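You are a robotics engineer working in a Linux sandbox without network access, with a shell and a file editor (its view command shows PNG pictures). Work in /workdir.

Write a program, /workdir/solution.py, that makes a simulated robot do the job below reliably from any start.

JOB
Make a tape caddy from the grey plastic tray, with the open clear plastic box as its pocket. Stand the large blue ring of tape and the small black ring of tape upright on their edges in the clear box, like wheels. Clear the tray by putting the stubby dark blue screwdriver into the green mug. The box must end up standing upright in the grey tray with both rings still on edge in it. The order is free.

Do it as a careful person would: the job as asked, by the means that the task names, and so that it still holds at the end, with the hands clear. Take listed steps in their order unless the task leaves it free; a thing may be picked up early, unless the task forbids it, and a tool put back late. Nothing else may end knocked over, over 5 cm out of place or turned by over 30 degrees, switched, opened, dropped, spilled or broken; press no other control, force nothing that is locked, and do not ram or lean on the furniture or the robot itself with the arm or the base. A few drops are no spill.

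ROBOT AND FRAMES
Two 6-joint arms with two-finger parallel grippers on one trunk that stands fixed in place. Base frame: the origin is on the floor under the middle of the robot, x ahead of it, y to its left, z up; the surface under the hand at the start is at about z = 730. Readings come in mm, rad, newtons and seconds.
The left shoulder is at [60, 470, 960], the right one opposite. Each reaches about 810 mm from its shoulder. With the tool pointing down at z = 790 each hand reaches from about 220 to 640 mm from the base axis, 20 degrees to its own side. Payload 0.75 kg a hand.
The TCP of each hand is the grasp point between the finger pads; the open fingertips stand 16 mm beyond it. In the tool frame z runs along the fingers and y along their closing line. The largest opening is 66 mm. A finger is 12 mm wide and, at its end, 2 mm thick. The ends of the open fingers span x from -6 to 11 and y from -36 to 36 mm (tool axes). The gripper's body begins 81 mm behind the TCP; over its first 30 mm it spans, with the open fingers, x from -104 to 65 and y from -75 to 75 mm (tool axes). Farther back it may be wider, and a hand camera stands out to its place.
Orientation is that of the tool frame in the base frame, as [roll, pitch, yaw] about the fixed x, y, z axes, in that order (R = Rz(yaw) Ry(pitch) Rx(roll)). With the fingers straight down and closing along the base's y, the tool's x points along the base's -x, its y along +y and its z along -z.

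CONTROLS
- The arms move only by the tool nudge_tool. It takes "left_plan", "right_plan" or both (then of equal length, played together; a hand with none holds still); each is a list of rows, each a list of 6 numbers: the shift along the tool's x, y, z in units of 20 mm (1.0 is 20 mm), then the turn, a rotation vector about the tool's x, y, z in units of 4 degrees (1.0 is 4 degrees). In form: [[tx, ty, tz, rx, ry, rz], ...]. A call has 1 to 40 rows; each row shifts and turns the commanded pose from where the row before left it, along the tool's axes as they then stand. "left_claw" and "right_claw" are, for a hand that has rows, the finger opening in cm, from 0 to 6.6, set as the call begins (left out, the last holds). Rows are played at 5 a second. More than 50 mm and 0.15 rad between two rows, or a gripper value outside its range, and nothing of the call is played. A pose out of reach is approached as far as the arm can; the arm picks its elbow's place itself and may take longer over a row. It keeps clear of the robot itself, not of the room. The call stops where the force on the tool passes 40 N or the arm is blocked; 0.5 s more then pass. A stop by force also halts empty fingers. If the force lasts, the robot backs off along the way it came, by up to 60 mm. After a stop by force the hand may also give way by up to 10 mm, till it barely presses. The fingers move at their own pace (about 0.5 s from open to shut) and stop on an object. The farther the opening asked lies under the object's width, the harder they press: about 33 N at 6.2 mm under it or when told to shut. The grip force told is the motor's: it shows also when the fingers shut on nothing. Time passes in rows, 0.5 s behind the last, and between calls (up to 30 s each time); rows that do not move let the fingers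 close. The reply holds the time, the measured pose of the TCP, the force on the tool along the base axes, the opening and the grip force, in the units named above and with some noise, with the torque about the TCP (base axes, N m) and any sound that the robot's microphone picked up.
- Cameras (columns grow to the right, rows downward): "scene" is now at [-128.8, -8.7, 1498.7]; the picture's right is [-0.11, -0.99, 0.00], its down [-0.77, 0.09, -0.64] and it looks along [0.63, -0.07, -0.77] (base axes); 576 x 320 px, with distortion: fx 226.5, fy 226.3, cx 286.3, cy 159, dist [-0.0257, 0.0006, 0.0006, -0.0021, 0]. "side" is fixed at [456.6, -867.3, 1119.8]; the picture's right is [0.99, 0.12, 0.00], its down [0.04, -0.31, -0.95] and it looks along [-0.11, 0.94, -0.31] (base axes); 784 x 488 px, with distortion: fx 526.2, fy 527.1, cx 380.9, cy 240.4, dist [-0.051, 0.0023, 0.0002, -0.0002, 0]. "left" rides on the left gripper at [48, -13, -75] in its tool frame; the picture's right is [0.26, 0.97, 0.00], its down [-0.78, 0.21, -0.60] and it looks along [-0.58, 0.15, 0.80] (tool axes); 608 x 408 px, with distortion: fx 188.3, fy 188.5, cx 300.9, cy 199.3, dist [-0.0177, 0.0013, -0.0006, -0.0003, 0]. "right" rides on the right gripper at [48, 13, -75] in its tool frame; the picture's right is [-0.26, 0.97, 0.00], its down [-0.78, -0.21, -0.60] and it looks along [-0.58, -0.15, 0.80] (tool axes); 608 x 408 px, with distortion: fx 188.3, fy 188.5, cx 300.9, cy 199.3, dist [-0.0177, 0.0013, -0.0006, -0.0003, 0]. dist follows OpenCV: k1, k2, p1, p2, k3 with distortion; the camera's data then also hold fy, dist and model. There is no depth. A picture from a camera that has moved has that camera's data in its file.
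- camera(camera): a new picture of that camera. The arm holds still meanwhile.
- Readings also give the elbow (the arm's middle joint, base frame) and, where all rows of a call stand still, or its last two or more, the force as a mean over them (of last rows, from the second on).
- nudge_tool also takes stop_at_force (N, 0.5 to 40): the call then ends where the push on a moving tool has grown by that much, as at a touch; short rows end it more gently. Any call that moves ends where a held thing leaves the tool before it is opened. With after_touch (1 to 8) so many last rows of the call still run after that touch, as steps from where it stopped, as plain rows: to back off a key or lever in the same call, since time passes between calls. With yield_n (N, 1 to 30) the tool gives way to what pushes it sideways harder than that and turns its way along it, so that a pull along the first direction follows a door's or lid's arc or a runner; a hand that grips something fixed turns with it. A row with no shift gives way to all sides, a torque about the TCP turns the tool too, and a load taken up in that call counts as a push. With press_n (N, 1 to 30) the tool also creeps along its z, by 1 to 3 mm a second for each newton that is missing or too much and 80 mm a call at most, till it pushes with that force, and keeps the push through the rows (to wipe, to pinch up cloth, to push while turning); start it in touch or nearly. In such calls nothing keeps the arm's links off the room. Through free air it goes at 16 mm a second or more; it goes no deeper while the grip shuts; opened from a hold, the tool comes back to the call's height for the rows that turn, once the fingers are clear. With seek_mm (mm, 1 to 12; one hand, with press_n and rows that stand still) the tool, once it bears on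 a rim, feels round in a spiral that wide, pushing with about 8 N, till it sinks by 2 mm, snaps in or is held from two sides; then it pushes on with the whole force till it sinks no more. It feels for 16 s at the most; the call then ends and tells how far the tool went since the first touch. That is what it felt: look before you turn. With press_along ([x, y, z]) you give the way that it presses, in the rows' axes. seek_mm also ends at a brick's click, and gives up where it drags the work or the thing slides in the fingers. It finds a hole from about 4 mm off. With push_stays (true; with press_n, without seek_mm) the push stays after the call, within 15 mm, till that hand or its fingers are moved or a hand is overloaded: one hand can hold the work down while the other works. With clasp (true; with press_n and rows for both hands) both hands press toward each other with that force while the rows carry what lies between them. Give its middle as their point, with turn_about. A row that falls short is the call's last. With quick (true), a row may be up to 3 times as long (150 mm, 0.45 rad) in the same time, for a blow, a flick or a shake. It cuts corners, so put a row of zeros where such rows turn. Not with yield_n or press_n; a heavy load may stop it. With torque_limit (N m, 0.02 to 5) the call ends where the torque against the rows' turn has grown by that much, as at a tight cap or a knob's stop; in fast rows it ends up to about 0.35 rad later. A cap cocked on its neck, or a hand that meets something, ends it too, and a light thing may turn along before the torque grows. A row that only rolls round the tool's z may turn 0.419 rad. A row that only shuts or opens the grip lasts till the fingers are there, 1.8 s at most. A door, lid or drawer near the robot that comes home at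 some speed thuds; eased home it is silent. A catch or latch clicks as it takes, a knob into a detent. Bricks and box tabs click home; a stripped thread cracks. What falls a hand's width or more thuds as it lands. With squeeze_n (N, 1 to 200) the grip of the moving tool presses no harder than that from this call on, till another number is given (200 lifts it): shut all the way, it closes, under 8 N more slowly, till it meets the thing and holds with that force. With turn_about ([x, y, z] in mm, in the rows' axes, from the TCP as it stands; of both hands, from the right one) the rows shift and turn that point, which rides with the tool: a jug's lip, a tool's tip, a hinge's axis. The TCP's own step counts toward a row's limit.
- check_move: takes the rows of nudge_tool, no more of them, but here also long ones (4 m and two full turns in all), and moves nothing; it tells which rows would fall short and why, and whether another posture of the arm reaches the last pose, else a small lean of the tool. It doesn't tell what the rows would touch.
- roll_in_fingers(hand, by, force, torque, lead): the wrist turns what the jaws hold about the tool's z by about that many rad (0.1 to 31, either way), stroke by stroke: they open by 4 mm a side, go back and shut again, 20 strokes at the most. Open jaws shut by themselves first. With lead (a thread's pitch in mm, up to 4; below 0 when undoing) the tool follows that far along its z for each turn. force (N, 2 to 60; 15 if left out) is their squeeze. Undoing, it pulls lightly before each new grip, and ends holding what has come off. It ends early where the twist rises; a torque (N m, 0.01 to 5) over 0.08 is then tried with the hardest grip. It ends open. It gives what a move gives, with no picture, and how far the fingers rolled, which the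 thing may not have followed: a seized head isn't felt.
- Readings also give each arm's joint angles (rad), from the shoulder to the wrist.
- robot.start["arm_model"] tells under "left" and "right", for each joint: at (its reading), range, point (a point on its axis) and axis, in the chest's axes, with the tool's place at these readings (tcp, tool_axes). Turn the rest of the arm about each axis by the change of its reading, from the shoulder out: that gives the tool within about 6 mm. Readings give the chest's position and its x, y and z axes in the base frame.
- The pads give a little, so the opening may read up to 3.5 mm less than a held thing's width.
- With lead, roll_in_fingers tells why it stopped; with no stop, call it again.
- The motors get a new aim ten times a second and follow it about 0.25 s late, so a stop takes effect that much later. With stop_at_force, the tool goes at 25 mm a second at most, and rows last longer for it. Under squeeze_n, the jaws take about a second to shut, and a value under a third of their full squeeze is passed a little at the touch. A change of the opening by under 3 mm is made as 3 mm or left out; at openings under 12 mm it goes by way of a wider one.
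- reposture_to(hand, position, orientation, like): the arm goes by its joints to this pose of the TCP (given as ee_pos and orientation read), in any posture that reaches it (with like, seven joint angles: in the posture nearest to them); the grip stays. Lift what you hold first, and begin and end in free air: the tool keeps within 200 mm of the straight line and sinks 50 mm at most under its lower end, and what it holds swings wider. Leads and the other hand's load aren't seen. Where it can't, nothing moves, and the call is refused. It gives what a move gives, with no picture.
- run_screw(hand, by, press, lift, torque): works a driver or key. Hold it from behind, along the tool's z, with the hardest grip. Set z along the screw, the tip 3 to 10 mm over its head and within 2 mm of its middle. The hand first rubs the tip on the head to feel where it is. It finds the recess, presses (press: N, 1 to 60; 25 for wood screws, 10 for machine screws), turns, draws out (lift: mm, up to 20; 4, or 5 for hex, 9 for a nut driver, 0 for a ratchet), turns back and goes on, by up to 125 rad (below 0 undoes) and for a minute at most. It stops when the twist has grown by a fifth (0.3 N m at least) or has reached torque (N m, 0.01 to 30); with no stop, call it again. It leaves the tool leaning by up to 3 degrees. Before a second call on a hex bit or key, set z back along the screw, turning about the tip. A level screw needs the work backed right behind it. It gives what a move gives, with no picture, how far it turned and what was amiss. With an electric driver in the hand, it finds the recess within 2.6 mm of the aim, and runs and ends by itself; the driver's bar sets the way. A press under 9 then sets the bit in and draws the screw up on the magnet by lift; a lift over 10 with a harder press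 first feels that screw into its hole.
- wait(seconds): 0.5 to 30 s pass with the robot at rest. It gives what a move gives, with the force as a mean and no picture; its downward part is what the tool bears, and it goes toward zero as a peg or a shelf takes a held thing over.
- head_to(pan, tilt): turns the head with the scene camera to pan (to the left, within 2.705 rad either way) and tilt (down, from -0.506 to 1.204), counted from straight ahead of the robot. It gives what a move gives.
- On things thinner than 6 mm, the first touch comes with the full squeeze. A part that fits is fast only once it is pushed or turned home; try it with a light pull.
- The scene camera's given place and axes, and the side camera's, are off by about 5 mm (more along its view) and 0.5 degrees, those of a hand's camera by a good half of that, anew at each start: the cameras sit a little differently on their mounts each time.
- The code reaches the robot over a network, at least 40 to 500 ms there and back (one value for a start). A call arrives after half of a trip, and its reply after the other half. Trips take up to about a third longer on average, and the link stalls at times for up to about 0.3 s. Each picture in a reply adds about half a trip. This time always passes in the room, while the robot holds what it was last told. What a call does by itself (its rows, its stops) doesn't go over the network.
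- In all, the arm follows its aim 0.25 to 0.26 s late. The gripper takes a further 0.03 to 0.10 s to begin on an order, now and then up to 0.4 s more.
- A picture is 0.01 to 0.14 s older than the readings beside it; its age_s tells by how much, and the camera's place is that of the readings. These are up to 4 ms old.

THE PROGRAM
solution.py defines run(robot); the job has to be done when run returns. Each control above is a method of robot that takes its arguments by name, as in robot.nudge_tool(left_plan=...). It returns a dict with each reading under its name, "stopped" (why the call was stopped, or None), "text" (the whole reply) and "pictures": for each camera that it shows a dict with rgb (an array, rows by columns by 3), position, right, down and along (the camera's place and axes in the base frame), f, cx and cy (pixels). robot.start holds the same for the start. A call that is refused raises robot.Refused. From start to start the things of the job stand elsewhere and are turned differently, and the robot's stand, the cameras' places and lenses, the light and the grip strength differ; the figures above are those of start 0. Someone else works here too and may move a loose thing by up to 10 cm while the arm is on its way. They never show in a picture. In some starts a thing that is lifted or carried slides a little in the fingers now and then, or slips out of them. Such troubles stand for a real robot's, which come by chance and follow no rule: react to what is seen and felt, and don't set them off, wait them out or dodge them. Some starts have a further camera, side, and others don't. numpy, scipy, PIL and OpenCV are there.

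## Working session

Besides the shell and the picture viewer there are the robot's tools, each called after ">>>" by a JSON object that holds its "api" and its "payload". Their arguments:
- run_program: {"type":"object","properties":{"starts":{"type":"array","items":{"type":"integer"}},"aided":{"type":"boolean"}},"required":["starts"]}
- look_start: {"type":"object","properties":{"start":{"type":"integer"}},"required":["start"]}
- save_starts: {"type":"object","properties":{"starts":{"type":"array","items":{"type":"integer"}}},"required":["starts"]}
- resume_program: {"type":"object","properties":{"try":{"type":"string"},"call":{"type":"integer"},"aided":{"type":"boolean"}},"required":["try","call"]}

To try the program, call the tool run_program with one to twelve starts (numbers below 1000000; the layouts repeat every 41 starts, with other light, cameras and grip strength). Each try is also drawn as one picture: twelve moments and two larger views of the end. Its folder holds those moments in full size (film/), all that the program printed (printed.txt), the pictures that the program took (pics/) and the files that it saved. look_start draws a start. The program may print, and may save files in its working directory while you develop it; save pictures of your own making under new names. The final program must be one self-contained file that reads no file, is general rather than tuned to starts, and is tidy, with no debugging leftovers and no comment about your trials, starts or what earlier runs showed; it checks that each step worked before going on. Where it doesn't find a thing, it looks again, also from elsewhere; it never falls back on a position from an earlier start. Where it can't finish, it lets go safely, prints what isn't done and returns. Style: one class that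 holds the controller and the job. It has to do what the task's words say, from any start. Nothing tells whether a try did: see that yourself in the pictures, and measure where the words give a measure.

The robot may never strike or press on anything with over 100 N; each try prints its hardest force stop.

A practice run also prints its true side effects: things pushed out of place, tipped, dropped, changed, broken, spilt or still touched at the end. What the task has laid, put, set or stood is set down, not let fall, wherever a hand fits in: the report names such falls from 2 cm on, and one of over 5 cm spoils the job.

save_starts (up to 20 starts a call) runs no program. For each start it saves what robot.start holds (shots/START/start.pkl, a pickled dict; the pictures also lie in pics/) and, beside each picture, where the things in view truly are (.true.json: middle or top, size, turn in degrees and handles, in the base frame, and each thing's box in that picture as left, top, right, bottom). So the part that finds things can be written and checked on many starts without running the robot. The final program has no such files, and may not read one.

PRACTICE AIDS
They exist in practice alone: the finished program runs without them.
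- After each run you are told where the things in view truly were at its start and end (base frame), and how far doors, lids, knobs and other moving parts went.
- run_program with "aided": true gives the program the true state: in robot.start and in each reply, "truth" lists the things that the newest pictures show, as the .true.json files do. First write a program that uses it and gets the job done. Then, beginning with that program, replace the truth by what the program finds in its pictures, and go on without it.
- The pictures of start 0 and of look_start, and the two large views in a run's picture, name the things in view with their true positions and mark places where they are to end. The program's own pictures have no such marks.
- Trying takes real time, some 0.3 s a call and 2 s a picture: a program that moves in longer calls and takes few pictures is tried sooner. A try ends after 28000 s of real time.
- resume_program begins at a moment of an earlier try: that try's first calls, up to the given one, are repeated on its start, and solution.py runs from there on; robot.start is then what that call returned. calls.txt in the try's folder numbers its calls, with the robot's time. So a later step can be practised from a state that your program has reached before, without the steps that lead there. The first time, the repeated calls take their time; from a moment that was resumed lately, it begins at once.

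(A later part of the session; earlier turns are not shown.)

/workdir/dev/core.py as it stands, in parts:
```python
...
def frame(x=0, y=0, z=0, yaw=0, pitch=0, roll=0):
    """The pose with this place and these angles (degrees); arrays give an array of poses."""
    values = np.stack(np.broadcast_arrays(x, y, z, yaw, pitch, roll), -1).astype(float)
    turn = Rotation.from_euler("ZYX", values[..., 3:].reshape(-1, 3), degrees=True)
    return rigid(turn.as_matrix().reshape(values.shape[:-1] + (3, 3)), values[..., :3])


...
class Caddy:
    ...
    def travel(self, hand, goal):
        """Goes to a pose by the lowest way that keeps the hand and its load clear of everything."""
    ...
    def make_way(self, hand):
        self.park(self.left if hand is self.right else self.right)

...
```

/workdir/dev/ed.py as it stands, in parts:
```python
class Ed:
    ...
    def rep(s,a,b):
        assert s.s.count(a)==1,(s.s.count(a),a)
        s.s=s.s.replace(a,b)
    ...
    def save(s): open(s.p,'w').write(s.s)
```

```bash
cd /workdir/dev; sed -n 800,1291p core.py
```

```text
        size = 2 * round(margin / CELL) + 1
        return cv2.dilate(heights, cv2.getStructuringElement(cv2.MORPH_ELLIPSE, (size, size)))

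    def map_table(self):
        """Finds how high other objects may stand at each place: up to where bare table shows behind."""
        self.clutter[:] = 300
        for thing in self.things:
            if thing.pose is not None:
                mask = np.zeros(MAP_SHAPE, np.uint8)
                corners = np.stack(self.cells(apply(thing.pose, thing.edges[:, :3]))[::-1], 1)
                self.clutter[self.widen(cv2.fillConvexPoly(mask, cv2.convexHull(corners), 1), 12) > 0] = 0
        for view in self.views:
            self.locate(view)
            bare = cv2.erode(view.bare.astype(np.uint8), np.ones((2 + bool(view.hand),) * 2, np.uint8)) > 0
            for height in (0, 10, 20, 30, 45, 60, 80, 100, 125, 150, 180, 220):
                index = np.argwhere(self.clutter > height * 1.15)
                points = np.c_[index * CELL + MAP_CORNER, np.full(len(index), TABLE + height)]
                place, free = self.pixels(view, points)
                free[free] = bare[tuple((place[free] + 0.5).astype(int).T[::-1])]
                self.clutter[tuple(index[free].T)] = height * 1.15

    def heights(self, limit=300, without=None):
        """The map of all that stands on the table, with unknown objects cut off at a limit."""
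        heights = np.minimum(self.clutter, limit) + np.float32(TABLE)
        heights[:165 // CELL + 1] = 835
        for thing in self.things:
            if thing.pose is not None and thing is not without and not thing.carried:
                points = apply(thing.pose, thing.body)
                np.maximum.at(heights, self.cells(points), points[:, 2])
        return cv2.morphologyEx(heights, cv2.MORPH_CLOSE, np.ones((2, 2), np.uint8))

    def clearance(self, heights, points):
        """The least distance of each set of points from the map, up to the widest margin."""
        widened = np.dstack([self.widen(heights, margin) for margin in MARGINS])
        over = (points[..., 2:].astype(np.float32) - widened[self.cells(points)]).min(-2)
        return np.minimum(np.maximum(over, (-np.inf, *MARGINS[:-1])).min(-1), MARGINS[-1])

    def strain(self, hand, poses, opening, without=None):
        """How awkward tool poses are for reach and room; infinite where they are impossible."""
        cost = np.full(poses.shape[:-2], np.inf)
        able = poses[..., 2, 2] < -0.1
        if not able.any():
            return cost
        joints = self.joints_for(hand, poses[able])
        room = np.minimum(joints - JOINT_LOW, JOINT_HIGH - joints)
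        cost[able] = np.where(room.min(-1) < 0, np.inf,
                              np.maximum(0, 1 - room / 0.3) ** 2 @ [1, 1, 3, 1, 1, 1] + 0.05 * joints[:, 3] ** 2)
        for limit, worst in ((30, np.inf), (300, 3)):
            heights = self.heights(limit, without)
            for points, allowance, least, good in ((hand.body, 0, 4, 25), (finger_points(opening), 6, 0, 10)):
                able = np.isfinite(cost)
                gap = self.clearance(heights - allowance, apply(poses[able], points))
                cost[able] += np.where(gap < least, worst, 1.5 * np.maximum(0, 1 - gap / good) ** 2)
        return cost

    def rim_strain(self, hand, poses, opening, holder):
        """How near tool poses come to the wall of the holder that they reach into."""
        points = apply(poses, np.vstack([hand.body, finger_points(opening)]))
        outside = self.beyond(holder, points)
        gap = np.maximum(np.abs(outside - 9) - 9, points[..., 2] - holder.pose[2, 3] - holder.height).min(-1)
        return np.where(gap < -3, np.inf, 2 * np.maximum(0, 1 - gap / 10) ** 2)

    def open_spots(self, thing):
        """Places on the table with room for a thing, and how cramped each is."""
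        room = cv2.distanceTransform((self.heights(without=thing) < TABLE + 3).astype(np.uint8), cv2.DIST_L2, 5) * CELL
        spots = frames(x=np.arange(260, 660, 20), y=np.arange(-560, 320, 20), z=TABLE)
        spare = room[self.cells(spots[:, :3, 3])] - thing.radius - 8
        keep = (spare > 0) & (self.beyond(self.tray, spots[:, :3, 3]) > 0)
        return spots[keep], 2 * np.maximum(0, 1 - spare[keep] / 45) ** 2

    # ---------------------------------------------------------------- moving

    @staticmethod
    def lag(hand, joints, way):
        """How far each joint trails its command through weight and friction, moving this way."""
        pitch = joints[1] + joints[2]
        elbow = 3.41 * np.sin(pitch) + 0.63 * (np.sin(pitch) * np.cos(joints[4])
                                               + np.cos(pitch) * np.sin(joints[4]) * np.cos(joints[3]))
        load = np.array([0, elbow + 5.9 * np.sin(joints[1]), elbow, 0, 0, 0])
        friction = np.array([0.13, 0, 0, 0.13, 0.25, 0.2]) + np.abs(load) * [0, 0.16, 0.13, 0, 0, 0]
        return (way * friction - load * [0, 0.2, 0.11, 0, 0, 0]) * DEGREE + np.where(way > 0, *hand.bias)

    def order(self, control, **arguments):
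        try:
            self.reading = control(**arguments)
        except self.robot.Refused as refusal:
            raise Failed(f"a move was refused: {refusal}")

    def take_over(self, hand):
        """Commands the tool to where it is, so that the pose from which all rows count is known."""
        hand.command, read = self.read_pose(hand), self.reading
        self.order(self.robot.reposture_to, hand=hand.name, position=read[hand.name + "_ee_pos"],
                   orientation=read[hand.name + "_orientation"], like=read[hand.name + "_joint angles"])

    def play(self, hand, poses, opening=None):
        """Commands the tool through these poses."""
        steps = untwist(inv(np.array([hand.command, *poses[:-1]])) @ np.array(poses))
        rows = np.c_[steps[:, 3:] / 20, steps[:, :3] / (4 * DEGREE)].tolist()
        for first in range(0, len(rows), 40):
            claw = {} if opening is None else {hand.name + "_claw": float(np.clip(opening / 10, 0, 6.6))}
            self.order(self.robot.nudge_tool, **{hand.name + "_plan": rows[first:first + 40]}, **claw)
            hand.command = poses[:first + 40][-1]
            if self.reading["stopped"]:
                hand.command = self.read_pose(hand)
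                if hand.held and "left the tool" in self.reading["stopped"] and self.width(hand) < 4:
                    raise self.loss(hand)
                raise Failed(f"the {hand.name} arm stopped: {self.reading['stopped']}")

    def follow(self, hand, path, opening=None, learn=True):
        """Takes the joints along a path, commanding ahead of their lag so that they keep to it."""
        previous = self.joints(hand)
        lead, way = self.inverse(hand, hand.command) - previous, np.zeros(6)
        commands = [previous + lead]
        for joints in path:
            change = np.clip((joints - previous) / (0.06 * DEGREE), -1, 1)
            way += (np.sign(change) - way) * np.abs(change)
            lead += (self.lag(hand, joints, np.sign(change)) - lead) * np.abs(change)
            step = untwist(inv(self.forward(hand, commands[-1])) @ self.forward(hand, joints + lead))
            pieces = int(max(norm(step[:3]) / 0.14, norm(step[3:]) / 47)) + 1
            commands += list(np.linspace(commands[-1], joints + lead, pieces + 1)[1:])
            previous = joints
        self.play(hand, self.forward(hand, np.array(commands[1:] + commands[-1:])), opening)
        if learn:
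            miss = np.clip(path[-1] - self.joints(hand), -0.6 * DEGREE, 0.6 * DEGREE)
            hand.bias = np.clip(hand.bias + 0.7 * miss * [way > 0.8, way < -0.8], -1.2 * DEGREE, 1.2 * DEGREE)

    @staticmethod
    def eased(motion, speed):
        """Fractions of a motion, one for each row, that start and end gently."""
        count = int(1.5 * max(norm(motion[3:]) / speed, norm(motion[:3]) / (speed * 0.004))) + 1
        return (1 - np.cos(np.pi * np.arange(1, count + 1) / count))[:, None] / 2

    def line(self, hand, start, goal, speed):
        motion = untwist(inv(start) @ goal)
        return self.joints_for(hand, start @ twist(self.eased(motion, speed) * motion))

    def glide(self, hand, *goals, speed=12, opening=None, within=None, learn=True):
        """Moves the tool in straight lines and, unless it is held up, corrects it to within so many mm."""
        for attempt in range(4):
            ends = [self.tool(hand), *(goals[-1:] if attempt else goals)]
            path = np.vstack([self.line(hand, a, b, speed) for a, b in zip(ends, ends[1:])])
            if np.abs(np.diff(np.vstack([self.joints(hand), path]), axis=0)).max() > 0.6:
                raise Failed(f"the {hand.name} arm cannot go straight there")
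            self.follow(hand, path, opening, learn)
            miss = untwist(inv(goals[-1]) @ self.tool(hand))
            if within is None or norm(miss[3:]) > 15 or norm(miss * [40, 40, 40, 0.7, 1, 0.7]) < within:
                break
        return norm(miss[3:])

    def travel(self, hand, goal):
        """Goes to a pose by the lowest way that keeps the hand and its load clear of everything."""
        points = np.vstack([hand.body, finger_points(self.width(hand) if hand.held else 66)]
                           + ([apply(inv(hand.grip), hand.held.body[::3])] if hand.held else []))
        heights, start = self.heights(190), self.tool(hand)
        lifts = np.array([(a, b) for a in (0, 25, 55, 90, 140, 200) for b in (0, 25, 55, 90, 140, 200)])
        ends = np.stack([frame(z=lifts[:, 0]) @ start, frame(z=lifts[:, 1]) @ goal], 1)
        joints = self.joints_for(hand, ends)
        sweeps = self.true_pose(hand, np.linspace(joints[:, 0], joints[:, 1], 30, axis=1))
        gaps = self.clearance(heights, apply(sweeps, points)).min(1)
        awkward = np.maximum(0, np.maximum(JOINT_LOW - joints, joints - JOINT_HIGH)).max(2)
        jump = np.abs(joints - [self.joints(hand), self.joints_for(hand, goal)]).max(2) > 1
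        best = np.argmin(lifts.sum(1) + 25 * np.maximum(0, 18 - gaps) + 8000 * (awkward + jump).sum(1))
        speed = 24 if hand.held else 36
        (first, last), (a, b) = ends[best], joints[best]
        steps = untwist(inv(sweeps[best, :-1]) @ sweeps[best, 1:])
        length = np.r_[0, 0, norm(steps[:, :3], axis=1).sum(), 0, 0, norm(steps[:, 3:], axis=1).sum()]
        path = [self.line(hand, start, first, speed)] * int(lifts[best, 0] > 0)
        path += [a + self.eased(length, speed) * (b - a)]
        path += [self.line(hand, last, goal, speed)] * int(lifts[best, 1] > 0)
        self.follow(hand, np.vstack(path), None if hand.held else 66)

    @staticmethod
    def home(hand):
        return frame(280, hand.shoulder[1] - 30, 1080, pitch=180)

    def parked(self, hand):
        return norm((self.tool(hand) - self.home(hand))[:3, 3]) < 80

    def park(self, *hands):
        for hand in hands:
            if not self.parked(hand):
                self.travel(hand, self.home(hand))

    def make_way(self, hand):
        self.park(self.left if hand is self.right else self.right)

    def set_fingers(self, hand, opening):
        self.play(hand, [hand.command] * 4, opening)

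    # ---------------------------------------------------------------- planning

    def variants(self, thing):
        """All poses of a resting thing that differ only by its symmetry."""
        rest, period = min(thing.rests, key=lambda rest: abs(abs(rest[0][2, 2]) - abs(thing.pose[2, 2])))
        ahead = thing.pose[:3, 0 if abs(rest[2, 2]) > 0.5 else 2]
        heading = (period > 0) * np.arctan2(ahead[1], ahead[0]) / DEGREE
        level = frame(*thing.pose[:2, 3], self.support(thing, thing.pose[:3, 3]), heading) @ rest @ thing.symmetry
        return thing.pose @ inv(self.settled(thing, thing.pose)) @ level if thing.propped else level

    def pick_cost(self, hand, thing, hold, tools):
        """What it takes to grip a thing with the tool at these poses."""
        cost = self.strain(hand, tools, hold.opening, thing) + 2 * np.abs(tools[..., 2, 1])
        for before, after, share in ((frame(), frame(z=-80), 0.3), (frame(z=30), frame(), 0.1),
                                     (frame(), hold.entry, 0.2)):
            able = np.isfinite(cost)
            cost[able] += share * self.strain(hand, before @ tools[able] @ after, hold.opening, thing)
        if thing is not self.box and self.beyond(self.box, thing.pose[:3, 3]) < 0:
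            for gap, opening in ((0, hold.opening), (40, 66)):
                cost += 2 * self.rim_strain(hand, tools @ frame(z=-gap), opening, self.box)
        return cost

    def place_cost(self, hand, thing, hold, goal, tools):
        """What it takes to set a thing down, for tool poses that are listed by the goal's places."""
        cost = self.strain(hand, tools, hold.release, goal.holder or thing) + 2 * np.abs(tools[..., 2, 1])
        able = np.isfinite(cost)
        cost[able] += 0.3 * self.strain(hand, frame(z=goal.lift) @ tools[able], hold.release, thing)
        if goal.holder:
            looks_away = np.clip(-4 * tools[able][:, 2, 0], 0, 1.6) * (goal.holder is not self.mug)
            cost[able] += looks_away + self.rim_strain(hand, tools[able], hold.release, goal.holder)
        return (cost.T + goal.cost).T

    def ways_to(self, goal, hand, thing, hold, grips):
        """For each grip, the least that it takes to set the thing down at a goal."""
        poses = goal.places[:, None] @ thing.symmetry
        return np.array([self.place_cost(hand, thing, hold, goal, poses @ grip).min(initial=np.inf) for grip in grips])

    def final_goal(self, thing, hand=None):
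        """The poses in which a thing may end, with the heights to stop at on the way down."""
        holder = thing.holder
        if thing is self.driver:
            leans = frames(yaw=np.arange(0, 360, 15), pitch=[170, 162, 154])[:, None]
            places = frame(*holder.pose[:2, 3], TABLE + 31) @ leans @ frames(x=[0, -7], z=[-28, -40])
            return Record(holder=holder, places=places.reshape(-1, 4, 4), cost=np.tile([0, 1.5], 2 * len(leans)),
                          lift=110, stops=(80, 45, 10, -2))
        if thing is self.box:
            shifts = frames(x=[-13, -6, 0, 6, 13], y=[-14, 0, 14], z=[4], yaw=[-12, -5, 0, 5, 12])
            places = holder.pose @ shifts
            cost = np.sum((untwist(shifts) * [0, 0, 4, 0.04, 0.04, 0]) ** 2, 1)
            cost += (places[:, 0, 3] - places[:, 0, 3].min()) / 50
            return Record(holder=holder, places=places, cost=cost, lift=50, stops=(40, 20, 8, -2))
        other, sides = self.black if thing is self.blue else self.blue, np.array([-1, 1]) * (28 - thing.width * 0.66)
        if self.in_place(other):
            beside = (inv(holder.pose) @ other.pose)[1, 3]
            sides = [(beside - np.copysign(other.width / 2 + 29, beside)) / 2]
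        places = holder.pose @ frames(y=sides, z=[4], yaw=[90]) @ thing.rests[1][0]
        wrong_side = (places[:, 1, 3] < holder.pose[1, 3]) == (thing is self.black)
        return Record(holder=holder, places=places, cost=2.0 * wrong_side, lift=80, stops=(66, 48, 28, 8, 0.5))

    def table_goal(self, thing, hand):
        """Poses on the open table, rated by room, by the way there, and by the grip that is to follow."""
        final = self.final_goal(thing)
        last = min(self.hands, key=lambda hand: norm(hand.shoulder - thing.holder.pose[:3, 3]))
        spots, cost = self.open_spots(thing)
        reach = np.max([norm(spots[:, :2, 3] - each.shoulder[:2], axis=1) for each in (hand, last)], 0)
        cost += norm(spots[:, :2, 3] - thing.pose[:2, 3], axis=1) / 600
        keep = np.argsort(cost + np.maximum(0, reach - (490 if thing is self.box else 580)) / 40)[:36]
        rests = np.vstack([frame(yaw=np.arange(0, period or 1, 15)) @ rest for rest, period in thing.rests])
        places = (spots[keep, None] @ rests).reshape(-1, 4, 4)
        sequel = np.full(len(places), 12.0)
        for hold in thing.holds:
            onward = self.ways_to(final, last, thing, hold, hold.grips) + hold.cost
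            for k in np.argsort(onward)[:min(4, np.isfinite(onward).sum())]:
                tools = places[:, None] @ thing.symmetry @ hold.grips[k]
                sequel = np.minimum(sequel, onward[k] + self.pick_cost(last, thing, hold, tools).min(1))
        return Record(holder=None, places=places, cost=np.repeat(cost[keep], len(rests)) + 0.6 * sequel,
                      lift=30, stops=(7, -1))

    def plans(self, thing, make_goal):
        """The hands and grips that can take a thing to a goal, each with what that takes."""
        for hand in self.hands:
            goal = None
            for hold in thing.holds:
                tools = self.variants(thing)[:, None] @ hold.grips
                picks = self.pick_cost(hand, thing, hold, tools) + hold.cost + 0.5 * (hand is self.left)
                picks += 0.1 * np.abs(self.joints_for(hand, tools) - self.joints(hand)).max(-1)
                for tool in thing.tried:
                    picks += 2 * np.exp(-apart(tool, tools.reshape(-1, 4, 4)) / 40).reshape(picks.shape)
                for k in np.flatnonzero(np.isfinite(picks.min(0))):
                    goal = goal or make_goal(thing, hand)
                    cost = picks[:, k].min() + self.ways_to(goal, hand, thing, hold, hold.grips[[k]])[0]
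                    if np.isfinite(cost):
                        yield Record(thing=thing, hand=hand, hold=hold, grip=hold.grips[k], cost=cost,
                                     tool=tools[np.argmin(picks[:, k]), k], make_goal=make_goal)

    def choose(self, thing):
        """The easiest way to bring a thing to its place or, failing that, to a better spot on the table.

        If the thing has fallen where the box keeps it out of reach, the box goes to the table first.
        """
        plans = list(self.plans(thing, self.final_goal)) if self.ready_for(thing) else []
        if not any(plan.cost < 8 for plan in plans):
            plans += self.plans(thing, self.table_goal)
        if not plans and self.astray(thing) and self.in_place(self.box):
            plans += self.plans(self.box, self.table_goal)
        if not plans:
            thing.checked = False
            raise Failed(f"there is no way to move the {thing.name}")
        return min(plans, key=lambda plan: plan.cost)

    # ---------------------------------------------------------------- picking and placing

    def pick(self, plan):
        """Comes up to a thing, looking at it again from afar and from close by, and grips it."""
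        thing, hand, hold, tool, seen = plan.thing, plan.hand, plan.hold, plan.tool, False
        thing.tried.append(tool)
        self.make_way(hand)
        self.travel(hand, tool @ frame(z=-95))
        for gap in (40, 0):
            thing.mark = thing.mark if thing.propped else None
            seen |= self.look(hand, thing)
            tools = self.variants(thing) @ plan.grip
            if apart(tool, tools).min() > 25:
                raise Failed(f"the {thing.name} has moved")
            if not (thing.checked and (seen or gap)):
                thing.checked = False
                raise Failed(f"the {thing.name} is not where it was")
            tool = tools[np.argmin(apart(tool, tools))]
            if gap:
                self.glide(hand, tool @ hold.entry @ frame(z=-gap), within=2, speed=18)
        self.unsettle(thing)
        self.glide(hand, tool @ hold.entry @ frame(z=-26), opening=hold.opening, within=1.5)
        if self.glide(hand, *[tool @ hold.entry] * int(hold.entry[:3, 3].any()), tool, speed=8, learn=False) > 7:
            self.glide(hand, self.tool(hand) @ frame(z=-50))
            raise Failed(f"something is in the way of the {thing.name}")
        self.set_fingers(hand, 0)
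        if not hold.widths[0] <= self.width(hand) <= hold.widths[1]:
            self.set_fingers(hand, hold.opening)
            self.glide(hand, self.tool(hand) @ frame(z=-50))
            raise Failed(f"the grip missed the {thing.name}")
        hand.held, hand.hold, thing.carried, thing.mark = thing, hold, True, None
        hand.grip = plan.grip @ frame(*(untwist(inv(tool) @ self.tool(hand))[3:] * [1, 0, 1]))

    def hover(self, hand, make_goal):
        """Carries the held thing over its place, makes sure of that place, and aims again from there."""
        thing, tool, arrived = hand.held, None, False
        for attempt in range(7):
            goal = make_goal(thing, hand)
            tools = goal.places[:, None] @ thing.symmetry @ hand.grip
            cost, tools = self.place_cost(hand, thing, hand.hold, goal, tools).ravel(), tools.reshape(-1, 4, 4)
            if not np.isfinite(cost).any():
                break
            tool, earlier = tools[np.argmin(cost + (apart(tool, tools) / 30 if attempt else 0))], tool
            if arrived and apart(tool, earlier) < 15:
                return goal, tool
            self.travel(hand, frame(z=goal.lift) @ tool)
            holders = [goal.holder] if goal.holder else []
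            for holder in holders:
                holder.checked &= attempt > 0
            self.look(hand, *holders)
            arrived = all(holder.checked for holder in holders)
            if not self.verify(*holders):
                break
        raise Failed(f"there is no way to set the {thing.name} down")

    def place(self, hand, make_goal):
        """Lifts the held thing, lowers it at its place until it rests, and lets go."""
        gripped_spot = hand.grip @ frame(*PAD)
        self.glide(hand, frame(z=35) @ self.tool(hand))
        self.look(hand)
        if (inv(hand.grip) @ gripped_spot)[2, 3] > PAD[2] + 17:
            print(f"the {hand.held.name} has slid to the fingertips")
            return self.lower(hand)
        goal, tool = self.hover(hand, make_goal)
        for height in goal.stops[:-1]:
            if self.glide(hand, frame(z=height) @ tool, within=3.5, speed=10) > 7:
                hand.held.bumps += 1
                raise Failed(f"something is in the way of the {hand.held.name}")
        self.glide(hand, frame(z=goal.stops[-1]) @ tool, speed=4, learn=False)
        self.let_go(hand)

    def let_go(self, hand):
        thing, hold = self.unload(hand), hand.hold
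        for opening in (min(self.width(hand) + 6, hold.release), hold.release):
            self.set_fingers(hand, opening)
        tool, axis = self.tool(hand), thing.pose[:3, 2]
        away = frame(*(axis * np.copysign(55, -axis @ tool[:3, 2]) if hold.threaded else (0, 0, 55))) @ tool
        self.glide(hand, away, speed=10)
        self.glide(hand, frame(z=20) @ away @ frame(z=-30), speed=25, opening=66)
        self.look(hand, thing)

    def unload(self, hand):
        """Notes that the held thing now rests below the hand."""
        thing = hand.held
        thing.pose = self.settled(thing, self.tool(hand) @ inv(hand.grip))
        hand.held, thing.carried, thing.propped = None, False, False
        self.unsettle(thing)
        return thing

    def loss(self, hand):
        """Notes that the held thing has fallen, and gives that as a failure."""
        hand.held.fell = True
        return Failed(f"the {self.unload(hand).name} slipped out of the fingers")

    def unsettle(self, thing):
        """Notes that a thing and all near it may have been moved."""
        for other in self.things:
            if other.pose is not None and other is not self.tray and norm((other.pose - thing.pose)[:2, 3]) < 90:
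                other.checked = False

    def transfer(self, plan):
        """Moves a thing once; if it cannot be set down as planned, it goes back on the table."""
        self.pick(plan)
        for make_goal in [plan.make_goal] * 2 + [self.table_goal] * 3:
            try:
                return self.place(plan.hand, make_goal)
            except Failed as failure:
                if not plan.hand.held:
                    raise
                print(failure)
        self.lower(plan.hand)

    def lower(self, hand):
        """Brings the held thing straight down until it rests on whatever is there, and lets go."""
        while apply(self.tool(hand) @ inv(hand.grip), hand.held.body)[:, 2].min() > TABLE + 3:
            if self.glide(hand, frame(z=-6) @ self.tool(hand), speed=4, learn=False) > 3.5:
                break
        self.let_go(hand)

    # ---------------------------------------------------------------- the job

    def in_place(self, thing):
        """Whether a thing is in its holder and stands as it should; a box that fell there is to be set anew."""
        if thing.pose is None or thing.carried or thing.propped:
            return False
        if thing is self.box:
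            foot = apply(thing.pose, thing.body[thing.body[:, 2] < 10])
            return self.beyond(self.tray, foot).max() < 3 and not thing.fell
        standing = thing is self.driver or abs(thing.pose[2, 2]) < 0.3
        return standing and self.beyond(thing.holder, thing.pose[:3, 3]) < 0

    def astray(self, thing):
        """Whether a thing lies in the tray or the box, but not as it is to end."""
        return (thing is not self.box and thing.pose is not None and not self.in_place(thing)
                and min(self.beyond(holder, thing.pose[:3, 3]) for holder in (self.tray, self.box)) < 0)

    def ready_for(self, thing):
        """Whether the steps that must come before this thing's have been done."""
        tidy = not any(self.astray(other) for other in (self.driver, self.black, self.blue) if other is not thing)
        return thing is self.driver or (tidy and (thing is self.box or self.in_place(self.box)))

    def recover(self):
        """Frees the hands after a step that failed."""
        for hand in self.hands:
            if hand.held:
                self.lower(hand)
            elif self.tool(hand)[2, 3] < TABLE + 130:
                self.glide(hand, frame(z=60) @ self.tool(hand))

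    def attempt(self, action, *arguments):
        """Begins an action with free hands, and gives its result, or None if it fails."""
        try:
            self.recover()
            return action(*arguments)
        except Failed as failure:
            print(failure)
            return None

    def step(self, thing):
        """Moves a thing on toward its place, and tells whether there was any need and way to."""
        if not (self.verify(thing) and (thing.propped or self.verify(thing.holder))) or self.in_place(thing):
            return False
        if thing.bumps > 4 or not (self.ready_for(thing) or self.astray(thing)):
            return False
        thing.fell = False
        self.map_table()
        self.transfer(self.choose(thing))
        return True

    def advance(self, thing):
        """Takes a few steps with a thing, and tells whether there was any to take."""
        steps = 0
        while steps < 4 and self.attempt(self.step, thing) is not False:
            steps += 1
        return steps > 0

    def work(self):
        order, idle_rounds = [self.driver, self.box, self.black, self.blue], 0
        for _ in range(7):
            if idle_rounds < 2:
                idle_rounds += not any([self.advance(thing) for thing in order])
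        for thing in order:
            if not (thing.checked and self.in_place(thing)):
                print(f"not done: the {thing.name} is not seen to stand in the {thing.holder.name}")
        self.attempt(self.park, *self.hands)

    def run(self):
        self.survey()
        self.work()


def run(robot):
    Caddy(robot).run()
```

```bash
cd /workdir/dev; cat ed.py; python3 - <<'E'
from ed import Ed
e=Ed('core.py')
e.rep("""                return goal, tool
            self.travel(hand, frame(z=goal.lift) @ tool)
""","""                return goal, tool
            self.make_way(hand)
            self.travel(hand, frame(z=goal.lift) @ tool)
""")
e.save()
E
diff core.py bak/core_041.py; cp core.py bak/core_043.py; cp core.py /workdir/solution.py; python3 -m py_compile /workdir/solution.py && echo ok; grep -n "travel(" core.py; awk 'length>120' core.py | wc -l; ls /workdir
```

```text
class Ed:
    def __init__(s,p='/workdir/dev/core.py'): s.p=p; s.s=open(p).read()
    def rep(s,a,b):
        assert s.s.count(a)==1,(s.s.count(a),a)
        s.s=s.s.replace(a,b)
    def between(s,a,b,new):
        i=s.s.index(a); j=s.s.index(b,i+1); assert s.s.count(a)==1,a
        s.s=s.s[:i]+new+s.s[j:]
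    def save(s): open(s.p,'w').write(s.s)
1144d1143
<             self.make_way(hand)
ok
752:        self.travel(best.hand, best.pose)
949:    def travel(self, hand, goal):
981:                self.travel(hand, self.home(hand))
1106:        self.travel(hand, tool @ frame(z=-95))
1145:            self.travel(hand, frame(z=goal.lift) @ tool)
0
__pycache__
data
dev
pics
runs
shots
solution.py
start0
```

>>> {"api": "run_program", "payload": {"starts": [200,201,202,203,204,205,206,207,208,209,210,211], "aided": false}}

```text
start 200: the program ran to its end; ended at 476 s after 175 calls; force stops 0; side effects: none; picture: runs/043_start200/film.png
truly, at the start (base frame, mm): masking tape middle [355.0, 111.0, 742.0], turned -20.0 degrees; spares box top [279.0, -247.0, 734.0], turned 94.0 degrees; insulating tape middle [507.0, -363.0, 739.0], turned -72.0 degrees; stubby screwdriver middle [610.0, -150.0, 750.0], turned 180.0 degrees; mug middle [587.0, 264.0, 777.0], turned -24.0 degrees; spares box middle [279.0, -247.0, 760.0], turned 94.0 degrees; ball tray top [610.0, -150.0, 734.0], turned -90.0 degrees; ball tube cap middle [660.0, 70.0, 868.0], turned 180.0 degrees; sponge middle [545.0, 130.0, 746.0]; lid middle [350.0, -450.0, 748.0], turned 180.0 degrees
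truly, at the end (base frame, mm): masking tape middle [609.0, -167.0, 792.0], turned 177.0 degrees; spares box top [604.0, -150.0, 738.0], turned -2.0 degrees; insulating tape middle [588.0, -135.0, 769.0], turned -2.0 degrees; stubby screwdriver middle [576.0, 270.0, 783.0], turned 16.0 degrees; mug middle [587.0, 264.0, 777.0], turned -24.0 degrees; spares box middle [604.0, -150.0, 764.0], turned -2.0 degrees; ball tray top [613.0, -148.0, 734.0], turned -89.0 degrees; lid middle [350.0, -450.0, 748.0], turned 180.0 degrees
truly, parts that move: space bar slides from 0 (shut) to 1 (open) mm: -0 at the start, -0 to -0 on the way, -0 at the end
the box has moved

start 201: the program ran to its end; ended at 516 s after 191 calls; force stops 0; side effects: none; picture: runs/043_start201/film.png
truly, at the start (base frame, mm): masking tape middle [359.0, 99.0, 742.0], turned 47.0 degrees; spares box top [367.0, -239.0, 734.0], turned 59.0 degrees; insulating tape middle [515.0, -398.0, 739.0], turned 110.0 degrees; stubby screwdriver middle [610.0, -150.0, 750.0], turned 180.0 degrees; mug middle [527.0, 318.0, 777.0], turned -145.0 degrees; spares box middle [367.0, -239.0, 760.0], turned 59.0 degrees; ball tray top [610.0, -150.0, 734.0], turned -90.0 degrees; lid middle [350.0, -450.0, 748.0], turned 180.0 degrees; usb stick middle [586.0, -325.0, 734.0], turned -110.0 degrees; ball tray middle [610.0, -150.0, 746.0], turned -90.0 degrees; sponge middle [545.0, 130.0, 746.0]; ball tube cap middle [660.0, 70.0, 868.0], turned 180.0 degrees
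truly, at the end (base frame, mm): masking tape middle [596.0, -155.0, 794.0], turned 177.0 degrees; spares box top [598.0, -143.0, 738.0], turned 176.0 degrees; insulating tape middle [596.0, -128.0, 769.0], turned -179.0 degrees; stubby screwdriver middle [540.0, 335.0, 784.0], turned 103.0 degrees; mug middle [527.0, 318.0, 777.0], turned -145.0 degrees; spares box middle [598.0, -143.0, 764.0], turned 176.0 degrees; ball tray top [613.0, -149.0, 734.0], turned -90.0 degrees; lid middle [350.0, -450.0, 748.0], turned 180.0 degrees
truly, parts that move: space bar slides from 0 (shut) to 1 (open) mm: -0 at the start, -0 to -0 on the way, -0 at the end
the screwdriver slipped out of the fingers

start 202: the program ran to its end; ended at 535 s after 194 calls; force stops 0; side effects: none; picture: runs/043_start202/film.png
truly, at the start (base frame, mm): masking tape middle [405.0, -41.0, 742.0], turned -30.0 degrees; spares box top [403.0, -293.0, 734.0], turned -8.0 degrees; insulating tape middle [589.0, -448.0, 739.0], turned -157.0 degrees; stubby screwdriver middle [660.0, -200.0, 750.0], turned 180.0 degrees; mug middle [566.0, 226.0, 777.0], turned -22.0 degrees; spares box middle [403.0, -293.0, 760.0], turned -8.0 degrees; ball tray top [660.0, -200.0, 734.0], turned -90.0 degrees; lid middle [400.0, -500.0, 748.0], turned 180.0 degrees; sponge middle [595.0, 80.0, 746.0]; ball tube cap middle [710.0, 20.0, 868.0], turned 180.0 degrees; ball tube middle [710.0, 20.0, 797.0], turned 180.0 degrees; usb stick middle [636.0, -375.0, 734.0], turned -110.0 degrees
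truly, at the end (base frame, mm): masking tape middle [667.0, -207.0, 794.0], turned 172.0 degrees; spares box top [656.0, -195.0, 738.0], turned 171.0 degrees; insulating tape middle [668.0, -181.0, 768.0], turned -5.0 degrees; stubby screwdriver middle [555.0, 237.0, 784.0], turned 41.0 degrees; mug middle [566.0, 226.0, 777.0], turned -22.0 degrees; spares box middle [656.0, -195.0, 764.0], turned 171.0 degrees; ball tray top [659.0, -202.0, 734.0], turned -90.0 degrees; lid middle [400.0, -500.0, 748.0], turned 180.0 degrees
truly, parts that move: top pedestal drawer slides from 0 (shut) to 455 (open) mm: 0 at the start, 0 to 0 on the way, 0 at the end; space bar slides from 0 (shut) to 1 (open) mm: -0 at the start, -0 to -0 on the way, -0 at the end
the screwdriver slipped out of the fingers

start 203: the program ran to its end; ended at 429 s after 172 calls; force stops 0; side effects: none; picture: runs/043_start203/film.png
truly, at the start (base frame, mm): masking tape middle [350.0, 62.0, 742.0], turned 33.0 degrees; spares box top [385.0, -236.0, 734.0], turned 147.0 degrees; insulating tape middle [433.0, -379.0, 739.0], turned 70.0 degrees; stubby screwdriver middle [610.0, -200.0, 750.0], turned 180.0 degrees; mug middle [460.0, 228.0, 777.0], turned 49.0 degrees; spares box middle [385.0, -236.0, 760.0], turned 147.0 degrees; ball tray top [610.0, -200.0, 734.0], turned -90.0 degrees; sponge middle [545.0, 80.0, 746.0]; ball tube cap middle [660.0, 20.0, 868.0], turned 180.0 degrees; ball tube middle [660.0, 20.0, 797.0], turned 180.0 degrees; lid middle [350.0, -500.0, 748.0], turned 180.0 degrees
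truly, at the end (base frame, mm): masking tape middle [610.0, -206.0, 792.0], turned 174.0 degrees; spares box top [607.0, -194.0, 738.0], turned -9.0 degrees; insulating tape middle [608.0, -178.0, 769.0], turned 174.0 degrees; stubby screwdriver middle [449.0, 224.0, 784.0], turned 93.0 degrees; mug middle [460.0, 228.0, 777.0], turned 49.0 degrees; spares box middle [607.0, -194.0, 764.0], turned -9.0 degrees; ball tray top [609.0, -201.0, 734.0], turned -90.0 degrees; lid middle [350.0, -500.0, 748.0], turned 180.0 degrees

start 204: the program ran to its end; ended at 419 s after 176 calls; force stops 0; side effects: none; picture: runs/043_start204/film.png
truly, at the start (base frame, mm): masking tape middle [336.0, -71.0, 742.0], turned 76.0 degrees; spares box top [405.0, -262.0, 734.0], turned -114.0 degrees; insulating tape middle [441.0, -417.0, 739.0], turned -3.0 degrees; stubby screwdriver middle [610.0, -250.0, 750.0], turned -180.0 degrees; mug middle [481.0, 163.0, 777.0], turned 12.0 degrees; spares box middle [405.0, -262.0, 760.0], turned -114.0 degrees; ball tray top [610.0, -250.0, 734.0], turned -90.0 degrees; sponge middle [545.0, 30.0, 746.0]; ball tube cap middle [660.0, -30.0, 868.0], turned -180.0 degrees; ball tube middle [660.0, -30.0, 797.0], turned -180.0 degrees; lid middle [350.0, -550.0, 748.0], turned -180.0 degrees; usb stick middle [586.0, -425.0, 734.0], turned -110.0 degrees; ball tray middle [610.0, -250.0, 746.0], turned -90.0 degrees
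truly, at the end (base frame, mm): masking tape middle [607.0, -262.0, 792.0], turned -175.0 degrees; spares box top [607.0, -249.0, 738.0], turned 0.0 degrees; insulating tape middle [610.0, -236.0, 769.0], turned 0.0 degrees; stubby screwdriver middle [466.0, 164.0, 783.0], turned 51.0 degrees; mug middle [480.0, 163.0, 777.0], turned 12.0 degrees; spares box middle [607.0, -249.0, 764.0], turned 0.0 degrees; ball tray top [611.0, -250.0, 734.0], turned -90.0 degrees; lid middle [350.0, -550.0, 748.0], turned -180.0 degrees
truly, parts that move: top pedestal drawer slides from 0 (shut) to 455 (open) mm: 0 at the start, 0 to 0 on the way, 0 at the end; middle pedestal drawer slides from 0 (shut) to 455 (open) mm: 0 at the start, 0 to 0 on the way, 0 at the end

start 205: the program ran to its end; ended at 441 s after 174 calls; force stops 0; side effects: none; picture: runs/043_start205/film.png
truly, at the start (base frame, mm): masking tape middle [373.0, -71.0, 742.0], turned -7.0 degrees; spares box top [298.0, -250.0, 734.0], turned 57.0 degrees; insulating tape middle [502.0, -343.0, 739.0], turned -41.0 degrees; stubby screwdriver middle [610.0, -200.0, 750.0], turned -180.0 degrees; mug middle [494.0, 271.0, 777.0], turned -113.0 degrees; spares box middle [298.0, -250.0, 760.0], turned 57.0 degrees; ball tray top [610.0, -200.0, 734.0], turned -90.0 degrees; sponge middle [545.0, 80.0, 746.0]; lid middle [350.0, -500.0, 748.0], turned -180.0 degrees; ball tube cap middle [660.0, 20.0, 868.0], turned -180.0 degrees; usb stick middle [586.0, -375.0, 734.0], turned -110.0 degrees; ball tube middle [660.0, 20.0, 797.0], turned -180.0 degrees; ball tray middle [610.0, -200.0, 746.0], turned -90.0 degrees
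truly, at the end (base frame, mm): masking tape middle [605.0, -209.0, 794.0], turned -180.0 degrees; spares box top [605.0, -198.0, 738.0], turned 180.0 degrees; insulating tape middle [640.0, -184.0, 768.0], turned 178.0 degrees; stubby screwdriver middle [499.0, 297.0, 784.0], turned 93.0 degrees; mug middle [494.0, 271.0, 777.0], turned -113.0 degrees; spares box middle [605.0, -198.0, 764.0], turned 180.0 degrees; ball tray top [610.0, -201.0, 734.0], turned -90.0 degrees; lid middle [350.0, -500.0, 748.0], turned -180.0 degrees

start 206: the program ran to its end; ended at 444 s after 175 calls; force stops 0; side effects: none; picture: runs/043_start206/film.png
truly, at the start (base frame, mm): masking tape middle [466.0, -44.0, 742.0], turned -12.0 degrees; spares box top [472.0, -245.0, 734.0], turned 89.0 degrees; insulating tape middle [545.0, -378.0, 739.0], turned 6.0 degrees; stubby screwdriver middle [660.0, -200.0, 750.0], turned 180.0 degrees; mug middle [493.0, 242.0, 777.0], turned -153.0 degrees; spares box middle [472.0, -245.0, 760.0], turned 89.0 degrees; ball tray top [660.0, -200.0, 734.0], turned -90.0 degrees; sponge middle [595.0, 80.0, 746.0]; ball tube cap middle [710.0, 20.0, 868.0], turned 180.0 degrees; ball tube middle [710.0, 20.0, 797.0], turned 180.0 degrees; lid middle [400.0, -500.0, 748.0], turned 180.0 degrees
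truly, at the end (base frame, mm): masking tape middle [664.0, -205.0, 792.0], turned 178.0 degrees; spares box top [658.0, -192.0, 738.0], turned 171.0 degrees; insulating tape middle [659.0, -178.0, 769.0], turned 176.0 degrees; stubby screwdriver middle [516.0, 257.0, 784.0], turned 62.0 degrees; mug middle [493.0, 241.0, 777.0], turned -152.0 degrees; spares box middle [658.0, -192.0, 764.0], turned 171.0 degrees; ball tray top [663.0, -200.0, 734.0], turned -90.0 degrees; lid middle [400.0, -500.0, 748.0], turned 180.0 degrees
truly, parts that move: top pedestal drawer slides from 0 (shut) to 455 (open) mm: 0 at the start, 0 to 0 on the way, 0 at the end

start 207: the program ran to its end; ended at 456 s after 189 calls; force stops 0; side effects: none; picture: runs/043_start207/film.png
truly, at the start (base frame, mm): masking tape middle [356.0, -128.0, 742.0], turned 95.0 degrees; spares box top [320.0, -395.0, 734.0], turned 18.0 degrees; insulating tape middle [496.0, -394.0, 739.0], turned 116.0 degrees; stubby screwdriver middle [610.0, -250.0, 750.0], turned -180.0 degrees; mug middle [548.0, 201.0, 777.0], turned 80.0 degrees; spares box middle [320.0, -395.0, 760.0], turned 18.0 degrees; ball tray top [610.0, -250.0, 734.0], turned -90.0 degrees; lid middle [350.0, -550.0, 748.0], turned -180.0 degrees; sponge middle [545.0, 30.0, 746.0]; ball tube cap middle [660.0, -30.0, 868.0], turned -180.0 degrees; usb stick middle [586.0, -425.0, 734.0], turned -110.0 degrees; ball tube middle [660.0, -30.0, 797.0], turned -180.0 degrees
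truly, at the end (base frame, mm): masking tape middle [618.0, -260.0, 792.0], turned 177.0 degrees; spares box top [610.0, -245.0, 738.0], turned 175.0 degrees; insulating tape middle [618.0, -231.0, 769.0], turned 176.0 degrees; stubby screwdriver middle [499.0, 202.0, 783.0], turned 64.0 degrees; mug middle [497.0, 214.0, 777.0], turned 83.0 degrees; spares box middle [610.0, -245.0, 764.0], turned 175.0 degrees; ball tray top [613.0, -249.0, 734.0], turned -89.0 degrees; lid middle [350.0, -550.0, 748.0], turned -180.0 degrees
truly, parts that move: space bar slides from 0 (shut) to 1 (open) mm: -0 at the start, -0 to -0 on the way, -0 at the end
something is in the way of the black ring

start 208: the program ran to its end; ended at 475 s after 183 calls; force stops 0; side effects: none; picture: runs/043_start208/film.png
truly, at the start (base frame, mm): masking tape middle [367.0, -42.0, 742.0], turned -169.0 degrees; spares box top [385.0, -282.0, 734.0], turned -178.0 degrees; insulating tape middle [503.0, -388.0, 739.0], turned -114.0 degrees; stubby screwdriver middle [610.0, -150.0, 750.0], turned -180.0 degrees; mug middle [468.0, 299.0, 777.0], turned -22.0 degrees; spares box middle [385.0, -282.0, 760.0], turned -178.0 degrees; ball tray top [610.0, -150.0, 734.0], turned -90.0 degrees; lid middle [350.0, -450.0, 748.0], turned -180.0 degrees; ball tube cap middle [660.0, 70.0, 868.0], turned -180.0 degrees; sponge middle [545.0, 130.0, 746.0]; usb stick middle [586.0, -325.0, 734.0], turned -110.0 degrees
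truly, at the end (base frame, mm): masking tape middle [601.0, -160.0, 792.0], turned -1.0 degrees; spares box top [609.0, -149.0, 738.0], turned 0.0 degrees; insulating tape middle [616.0, -132.0, 769.0], turned -180.0 degrees; stubby screwdriver middle [450.0, 313.0, 783.0], turned 109.0 degrees; mug middle [468.0, 299.0, 777.0], turned -23.0 degrees; spares box middle [609.0, -149.0, 764.0], turned 0.0 degrees; ball tray top [610.0, -151.0, 734.0], turned -90.0 degrees; lid middle [350.0, -450.0, 748.0], turned -180.0 degrees
truly, parts that move: space bar slides from 0 (shut) to 1 (open) mm: -0 at the start, -0 to -0 on the way, -0 at the end

start 209: the program ran to its end; ended at 527 s after 192 calls; force stops 0; side effects: none; picture: runs/043_start209/film.png
truly, at the start (base frame, mm): masking tape middle [363.0, -60.0, 742.0], turned -8.0 degrees; spares box top [418.0, -317.0, 734.0], turned 129.0 degrees; insulating tape middle [554.0, -397.0, 739.0], turned 87.0 degrees; stubby screwdriver middle [660.0, -200.0, 750.0], turned 180.0 degrees; mug middle [570.0, 249.0, 777.0], turned -6.0 degrees; spares box middle [418.0, -317.0, 760.0], turned 129.0 degrees; ball tray top [660.0, -200.0, 734.0], turned -90.0 degrees; sponge middle [595.0, 80.0, 746.0]; ball tube cap middle [710.0, 20.0, 868.0], turned 180.0 degrees; ball tube middle [710.0, 20.0, 797.0], turned 180.0 degrees; lid middle [400.0, -500.0, 748.0], turned 180.0 degrees
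truly, at the end (base frame, mm): masking tape middle [648.0, -211.0, 793.0], turned 172.0 degrees; spares box top [656.0, -194.0, 738.0], turned -9.0 degrees; insulating tape middle [658.0, -185.0, 768.0], turned -8.0 degrees; stubby screwdriver middle [557.0, 255.0, 783.0], turned 52.0 degrees; mug middle [570.0, 249.0, 777.0], turned -6.0 degrees; spares box middle [656.0, -194.0, 764.0], turned -9.0 degrees; ball tray top [661.0, -201.0, 734.0], turned -90.0 degrees; lid middle [400.0, -500.0, 748.0], turned 180.0 degrees
truly, parts that move: top pedestal drawer slides from 0 (shut) to 455 (open) mm: 0 at the start, 0 to 0 on the way, 0 at the end; space bar slides from 0 (shut) to 1 (open) mm: -0 at the start, -0 to -0 on the way, -0 at the end
something is in the way of the black ring

start 210: the program ran to its end; ended at 466 s after 174 calls; force stops 0; side effects: none; picture: runs/043_start210/film.png
truly, at the start (base frame, mm): masking tape middle [364.0, 10.0, 742.0], turned -22.0 degrees; spares box top [411.0, -330.0, 734.0], turned 114.0 degrees; insulating tape middle [586.0, -450.0, 739.0], turned -86.0 degrees; stubby screwdriver middle [660.0, -200.0, 750.0], turned 180.0 degrees; mug middle [574.0, 236.0, 777.0], turned -94.0 degrees; spares box middle [411.0, -330.0, 760.0], turned 114.0 degrees; ball tray top [660.0, -200.0, 734.0], turned -90.0 degrees; lid middle [400.0, -500.0, 748.0], turned 180.0 degrees; sponge middle [595.0, 80.0, 746.0]; ball tube cap middle [710.0, 20.0, 868.0], turned 180.0 degrees; usb stick middle [636.0, -375.0, 734.0], turned -110.0 degrees; ball tube middle [710.0, 20.0, 797.0], turned 180.0 degrees
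truly, at the end (base frame, mm): masking tape middle [643.0, -205.0, 792.0], turned 166.0 degrees; spares box top [656.0, -195.0, 738.0], turned -1.0 degrees; insulating tape middle [663.0, -177.0, 769.0], turned 0.0 degrees; stubby screwdriver middle [582.0, 261.0, 784.0], turned 45.0 degrees; mug middle [574.0, 236.0, 777.0], turned -94.0 degrees; spares box middle [656.0, -195.0, 764.0], turned -1.0 degrees; ball tray top [660.0, -200.0, 734.0], turned -90.0 degrees; lid middle [400.0, -500.0, 748.0], turned 180.0 degrees
truly, parts that move: top pedestal drawer slides from 0 (shut) to 455 (open) mm: 0 at the start, 0 to 0 on the way, 0 at the end; space bar slides from 0 (shut) to 1 (open) mm: -0 at the start, -0 to -0 on the way, -0 at the end

start 211: the program ran to its end; ended at 493 s after 176 calls; force stops 0; side effects: none; picture: runs/043_start211/film.png
truly, at the start (base frame, mm): masking tape middle [444.0, 79.0, 742.0], turned 89.0 degrees; spares box top [365.0, -247.0, 734.0], turned 100.0 degrees; insulating tape middle [536.0, -449.0, 739.0], turned 75.0 degrees; stubby screwdriver middle [660.0, -200.0, 750.0], turned 180.0 degrees; mug middle [574.0, 229.0, 777.0], turned 171.0 degrees; spares box middle [365.0, -247.0, 760.0], turned 100.0 degrees; ball tray top [660.0, -200.0, 734.0], turned -90.0 degrees; sponge middle [595.0, 80.0, 746.0]; ball tube cap middle [710.0, 20.0, 868.0], turned 180.0 degrees; ball tube middle [710.0, 20.0, 797.0], turned 180.0 degrees; lid middle [400.0, -500.0, 748.0], turned 180.0 degrees
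truly, at the end (base frame, mm): masking tape middle [658.0, -215.0, 794.0], turned -8.0 degrees; spares box top [662.0, -199.0, 738.0], turned -3.0 degrees; insulating tape middle [642.0, -183.0, 768.0], turned 176.0 degrees; stubby screwdriver middle [653.0, 211.0, 784.0], turned 1.0 degrees; mug middle [629.0, 216.0, 777.0], turned 169.0 degrees; spares box middle [662.0, -199.0, 764.0], turned -3.0 degrees; ball tray top [660.0, -200.0, 734.0], turned -90.0 degrees; lid middle [400.0, -500.0, 748.0], turned 180.0 degrees
truly, parts that move: top pedestal drawer slides from 0 (shut) to 455 (open) mm: 0 at the start, 0 to 0 on the way, 0 at the end; space bar slides from 0 (shut) to 1 (open) mm: -0 at the start, -0 to -0 on the way, -0 at the end
```

```bash
cd /workdir/runs; ls 043_start210 043_start210/film; python3 -c "
from PIL import Image
print(Image.open('043_start210/film.png').size)
import glob
for f in sorted(glob.glob('043_start210/film/*')): print(f, Image.open(f).size if f.endswith('png') else '')
"; cat /workdir/dev/fin.py
```

```text
043_start210:
calls.txt
film
film.png
pics
printed.txt
solution.py

043_start210/film:
00_0s.png
01_28s.png
02_61s.png
03_93s.png
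04_111s.png
05_153s.png
06_182s.png
07_228s.png
08_277s.png
09_332s.png
10_416s.png
11_466s.png
(1280, 1000)
043_start210/film/00_0s.png (640, 400)
043_start210/film/01_28s.png (640, 400)
043_start210/film/02_61s.png (640, 400)
043_start210/film/03_93s.png (640, 400)
043_start210/film/04_111s.png (640, 400)
043_start210/film/05_153s.png (640, 400)
043_start210/film/06_182s.png (640, 400)
043_start210/film/07_228s.png (640, 400)
043_start210/film/08_277s.png (640, 400)
043_start210/film/09_332s.png (640, 400)
043_start210/film/10_416s.png (640, 400)
043_start210/film/11_466s.png (640, 400)
import sys,glob,pickle,re,numpy as np
from off import NAMES
for a in sys.argv[1:]:
  for d in sorted(glob.glob('/workdir/runs/'+a+'*'),key=lambda d:int(d.split('start')[1])):
    L=pickle.load(open(d+'/log.pkl','rb')); T={}
    for name,k,r in L:
        for t in r.get('truth') or []:
            for kk,n in NAMES.items():
                if t['name']==n and ('top' in t)==(kk=='tray'): T[kk]=t
    txt=open(d+'/log.txt').read(); s=''
    if 'box' in T and 'blue ring' in T:
        b=T['box']; y=np.radians(b['yaw']); R=np.array([[np.cos(y),np.sin(y)],[-np.sin(y),np.cos(y)]])*np.sign(np.cos(y))
        s='box tilt %s'%b.get('tilt')
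        for k in ('black ring','blue ring'): t=T[k]; s+=' | %s %s z%.0f tilt %s'%(k[:3],(R@(np.array(t['centre'][:2])-b['centre'][:2])).round(),t['centre'][2],t.get('tilt'))
    print(d[14:],s,'|',txt.strip().split('\n')[-1][4:],'fails',[m for m in re.findall(r'^ *(\d+) (?:PLACE )?FAILED',txt,re.M)])
```

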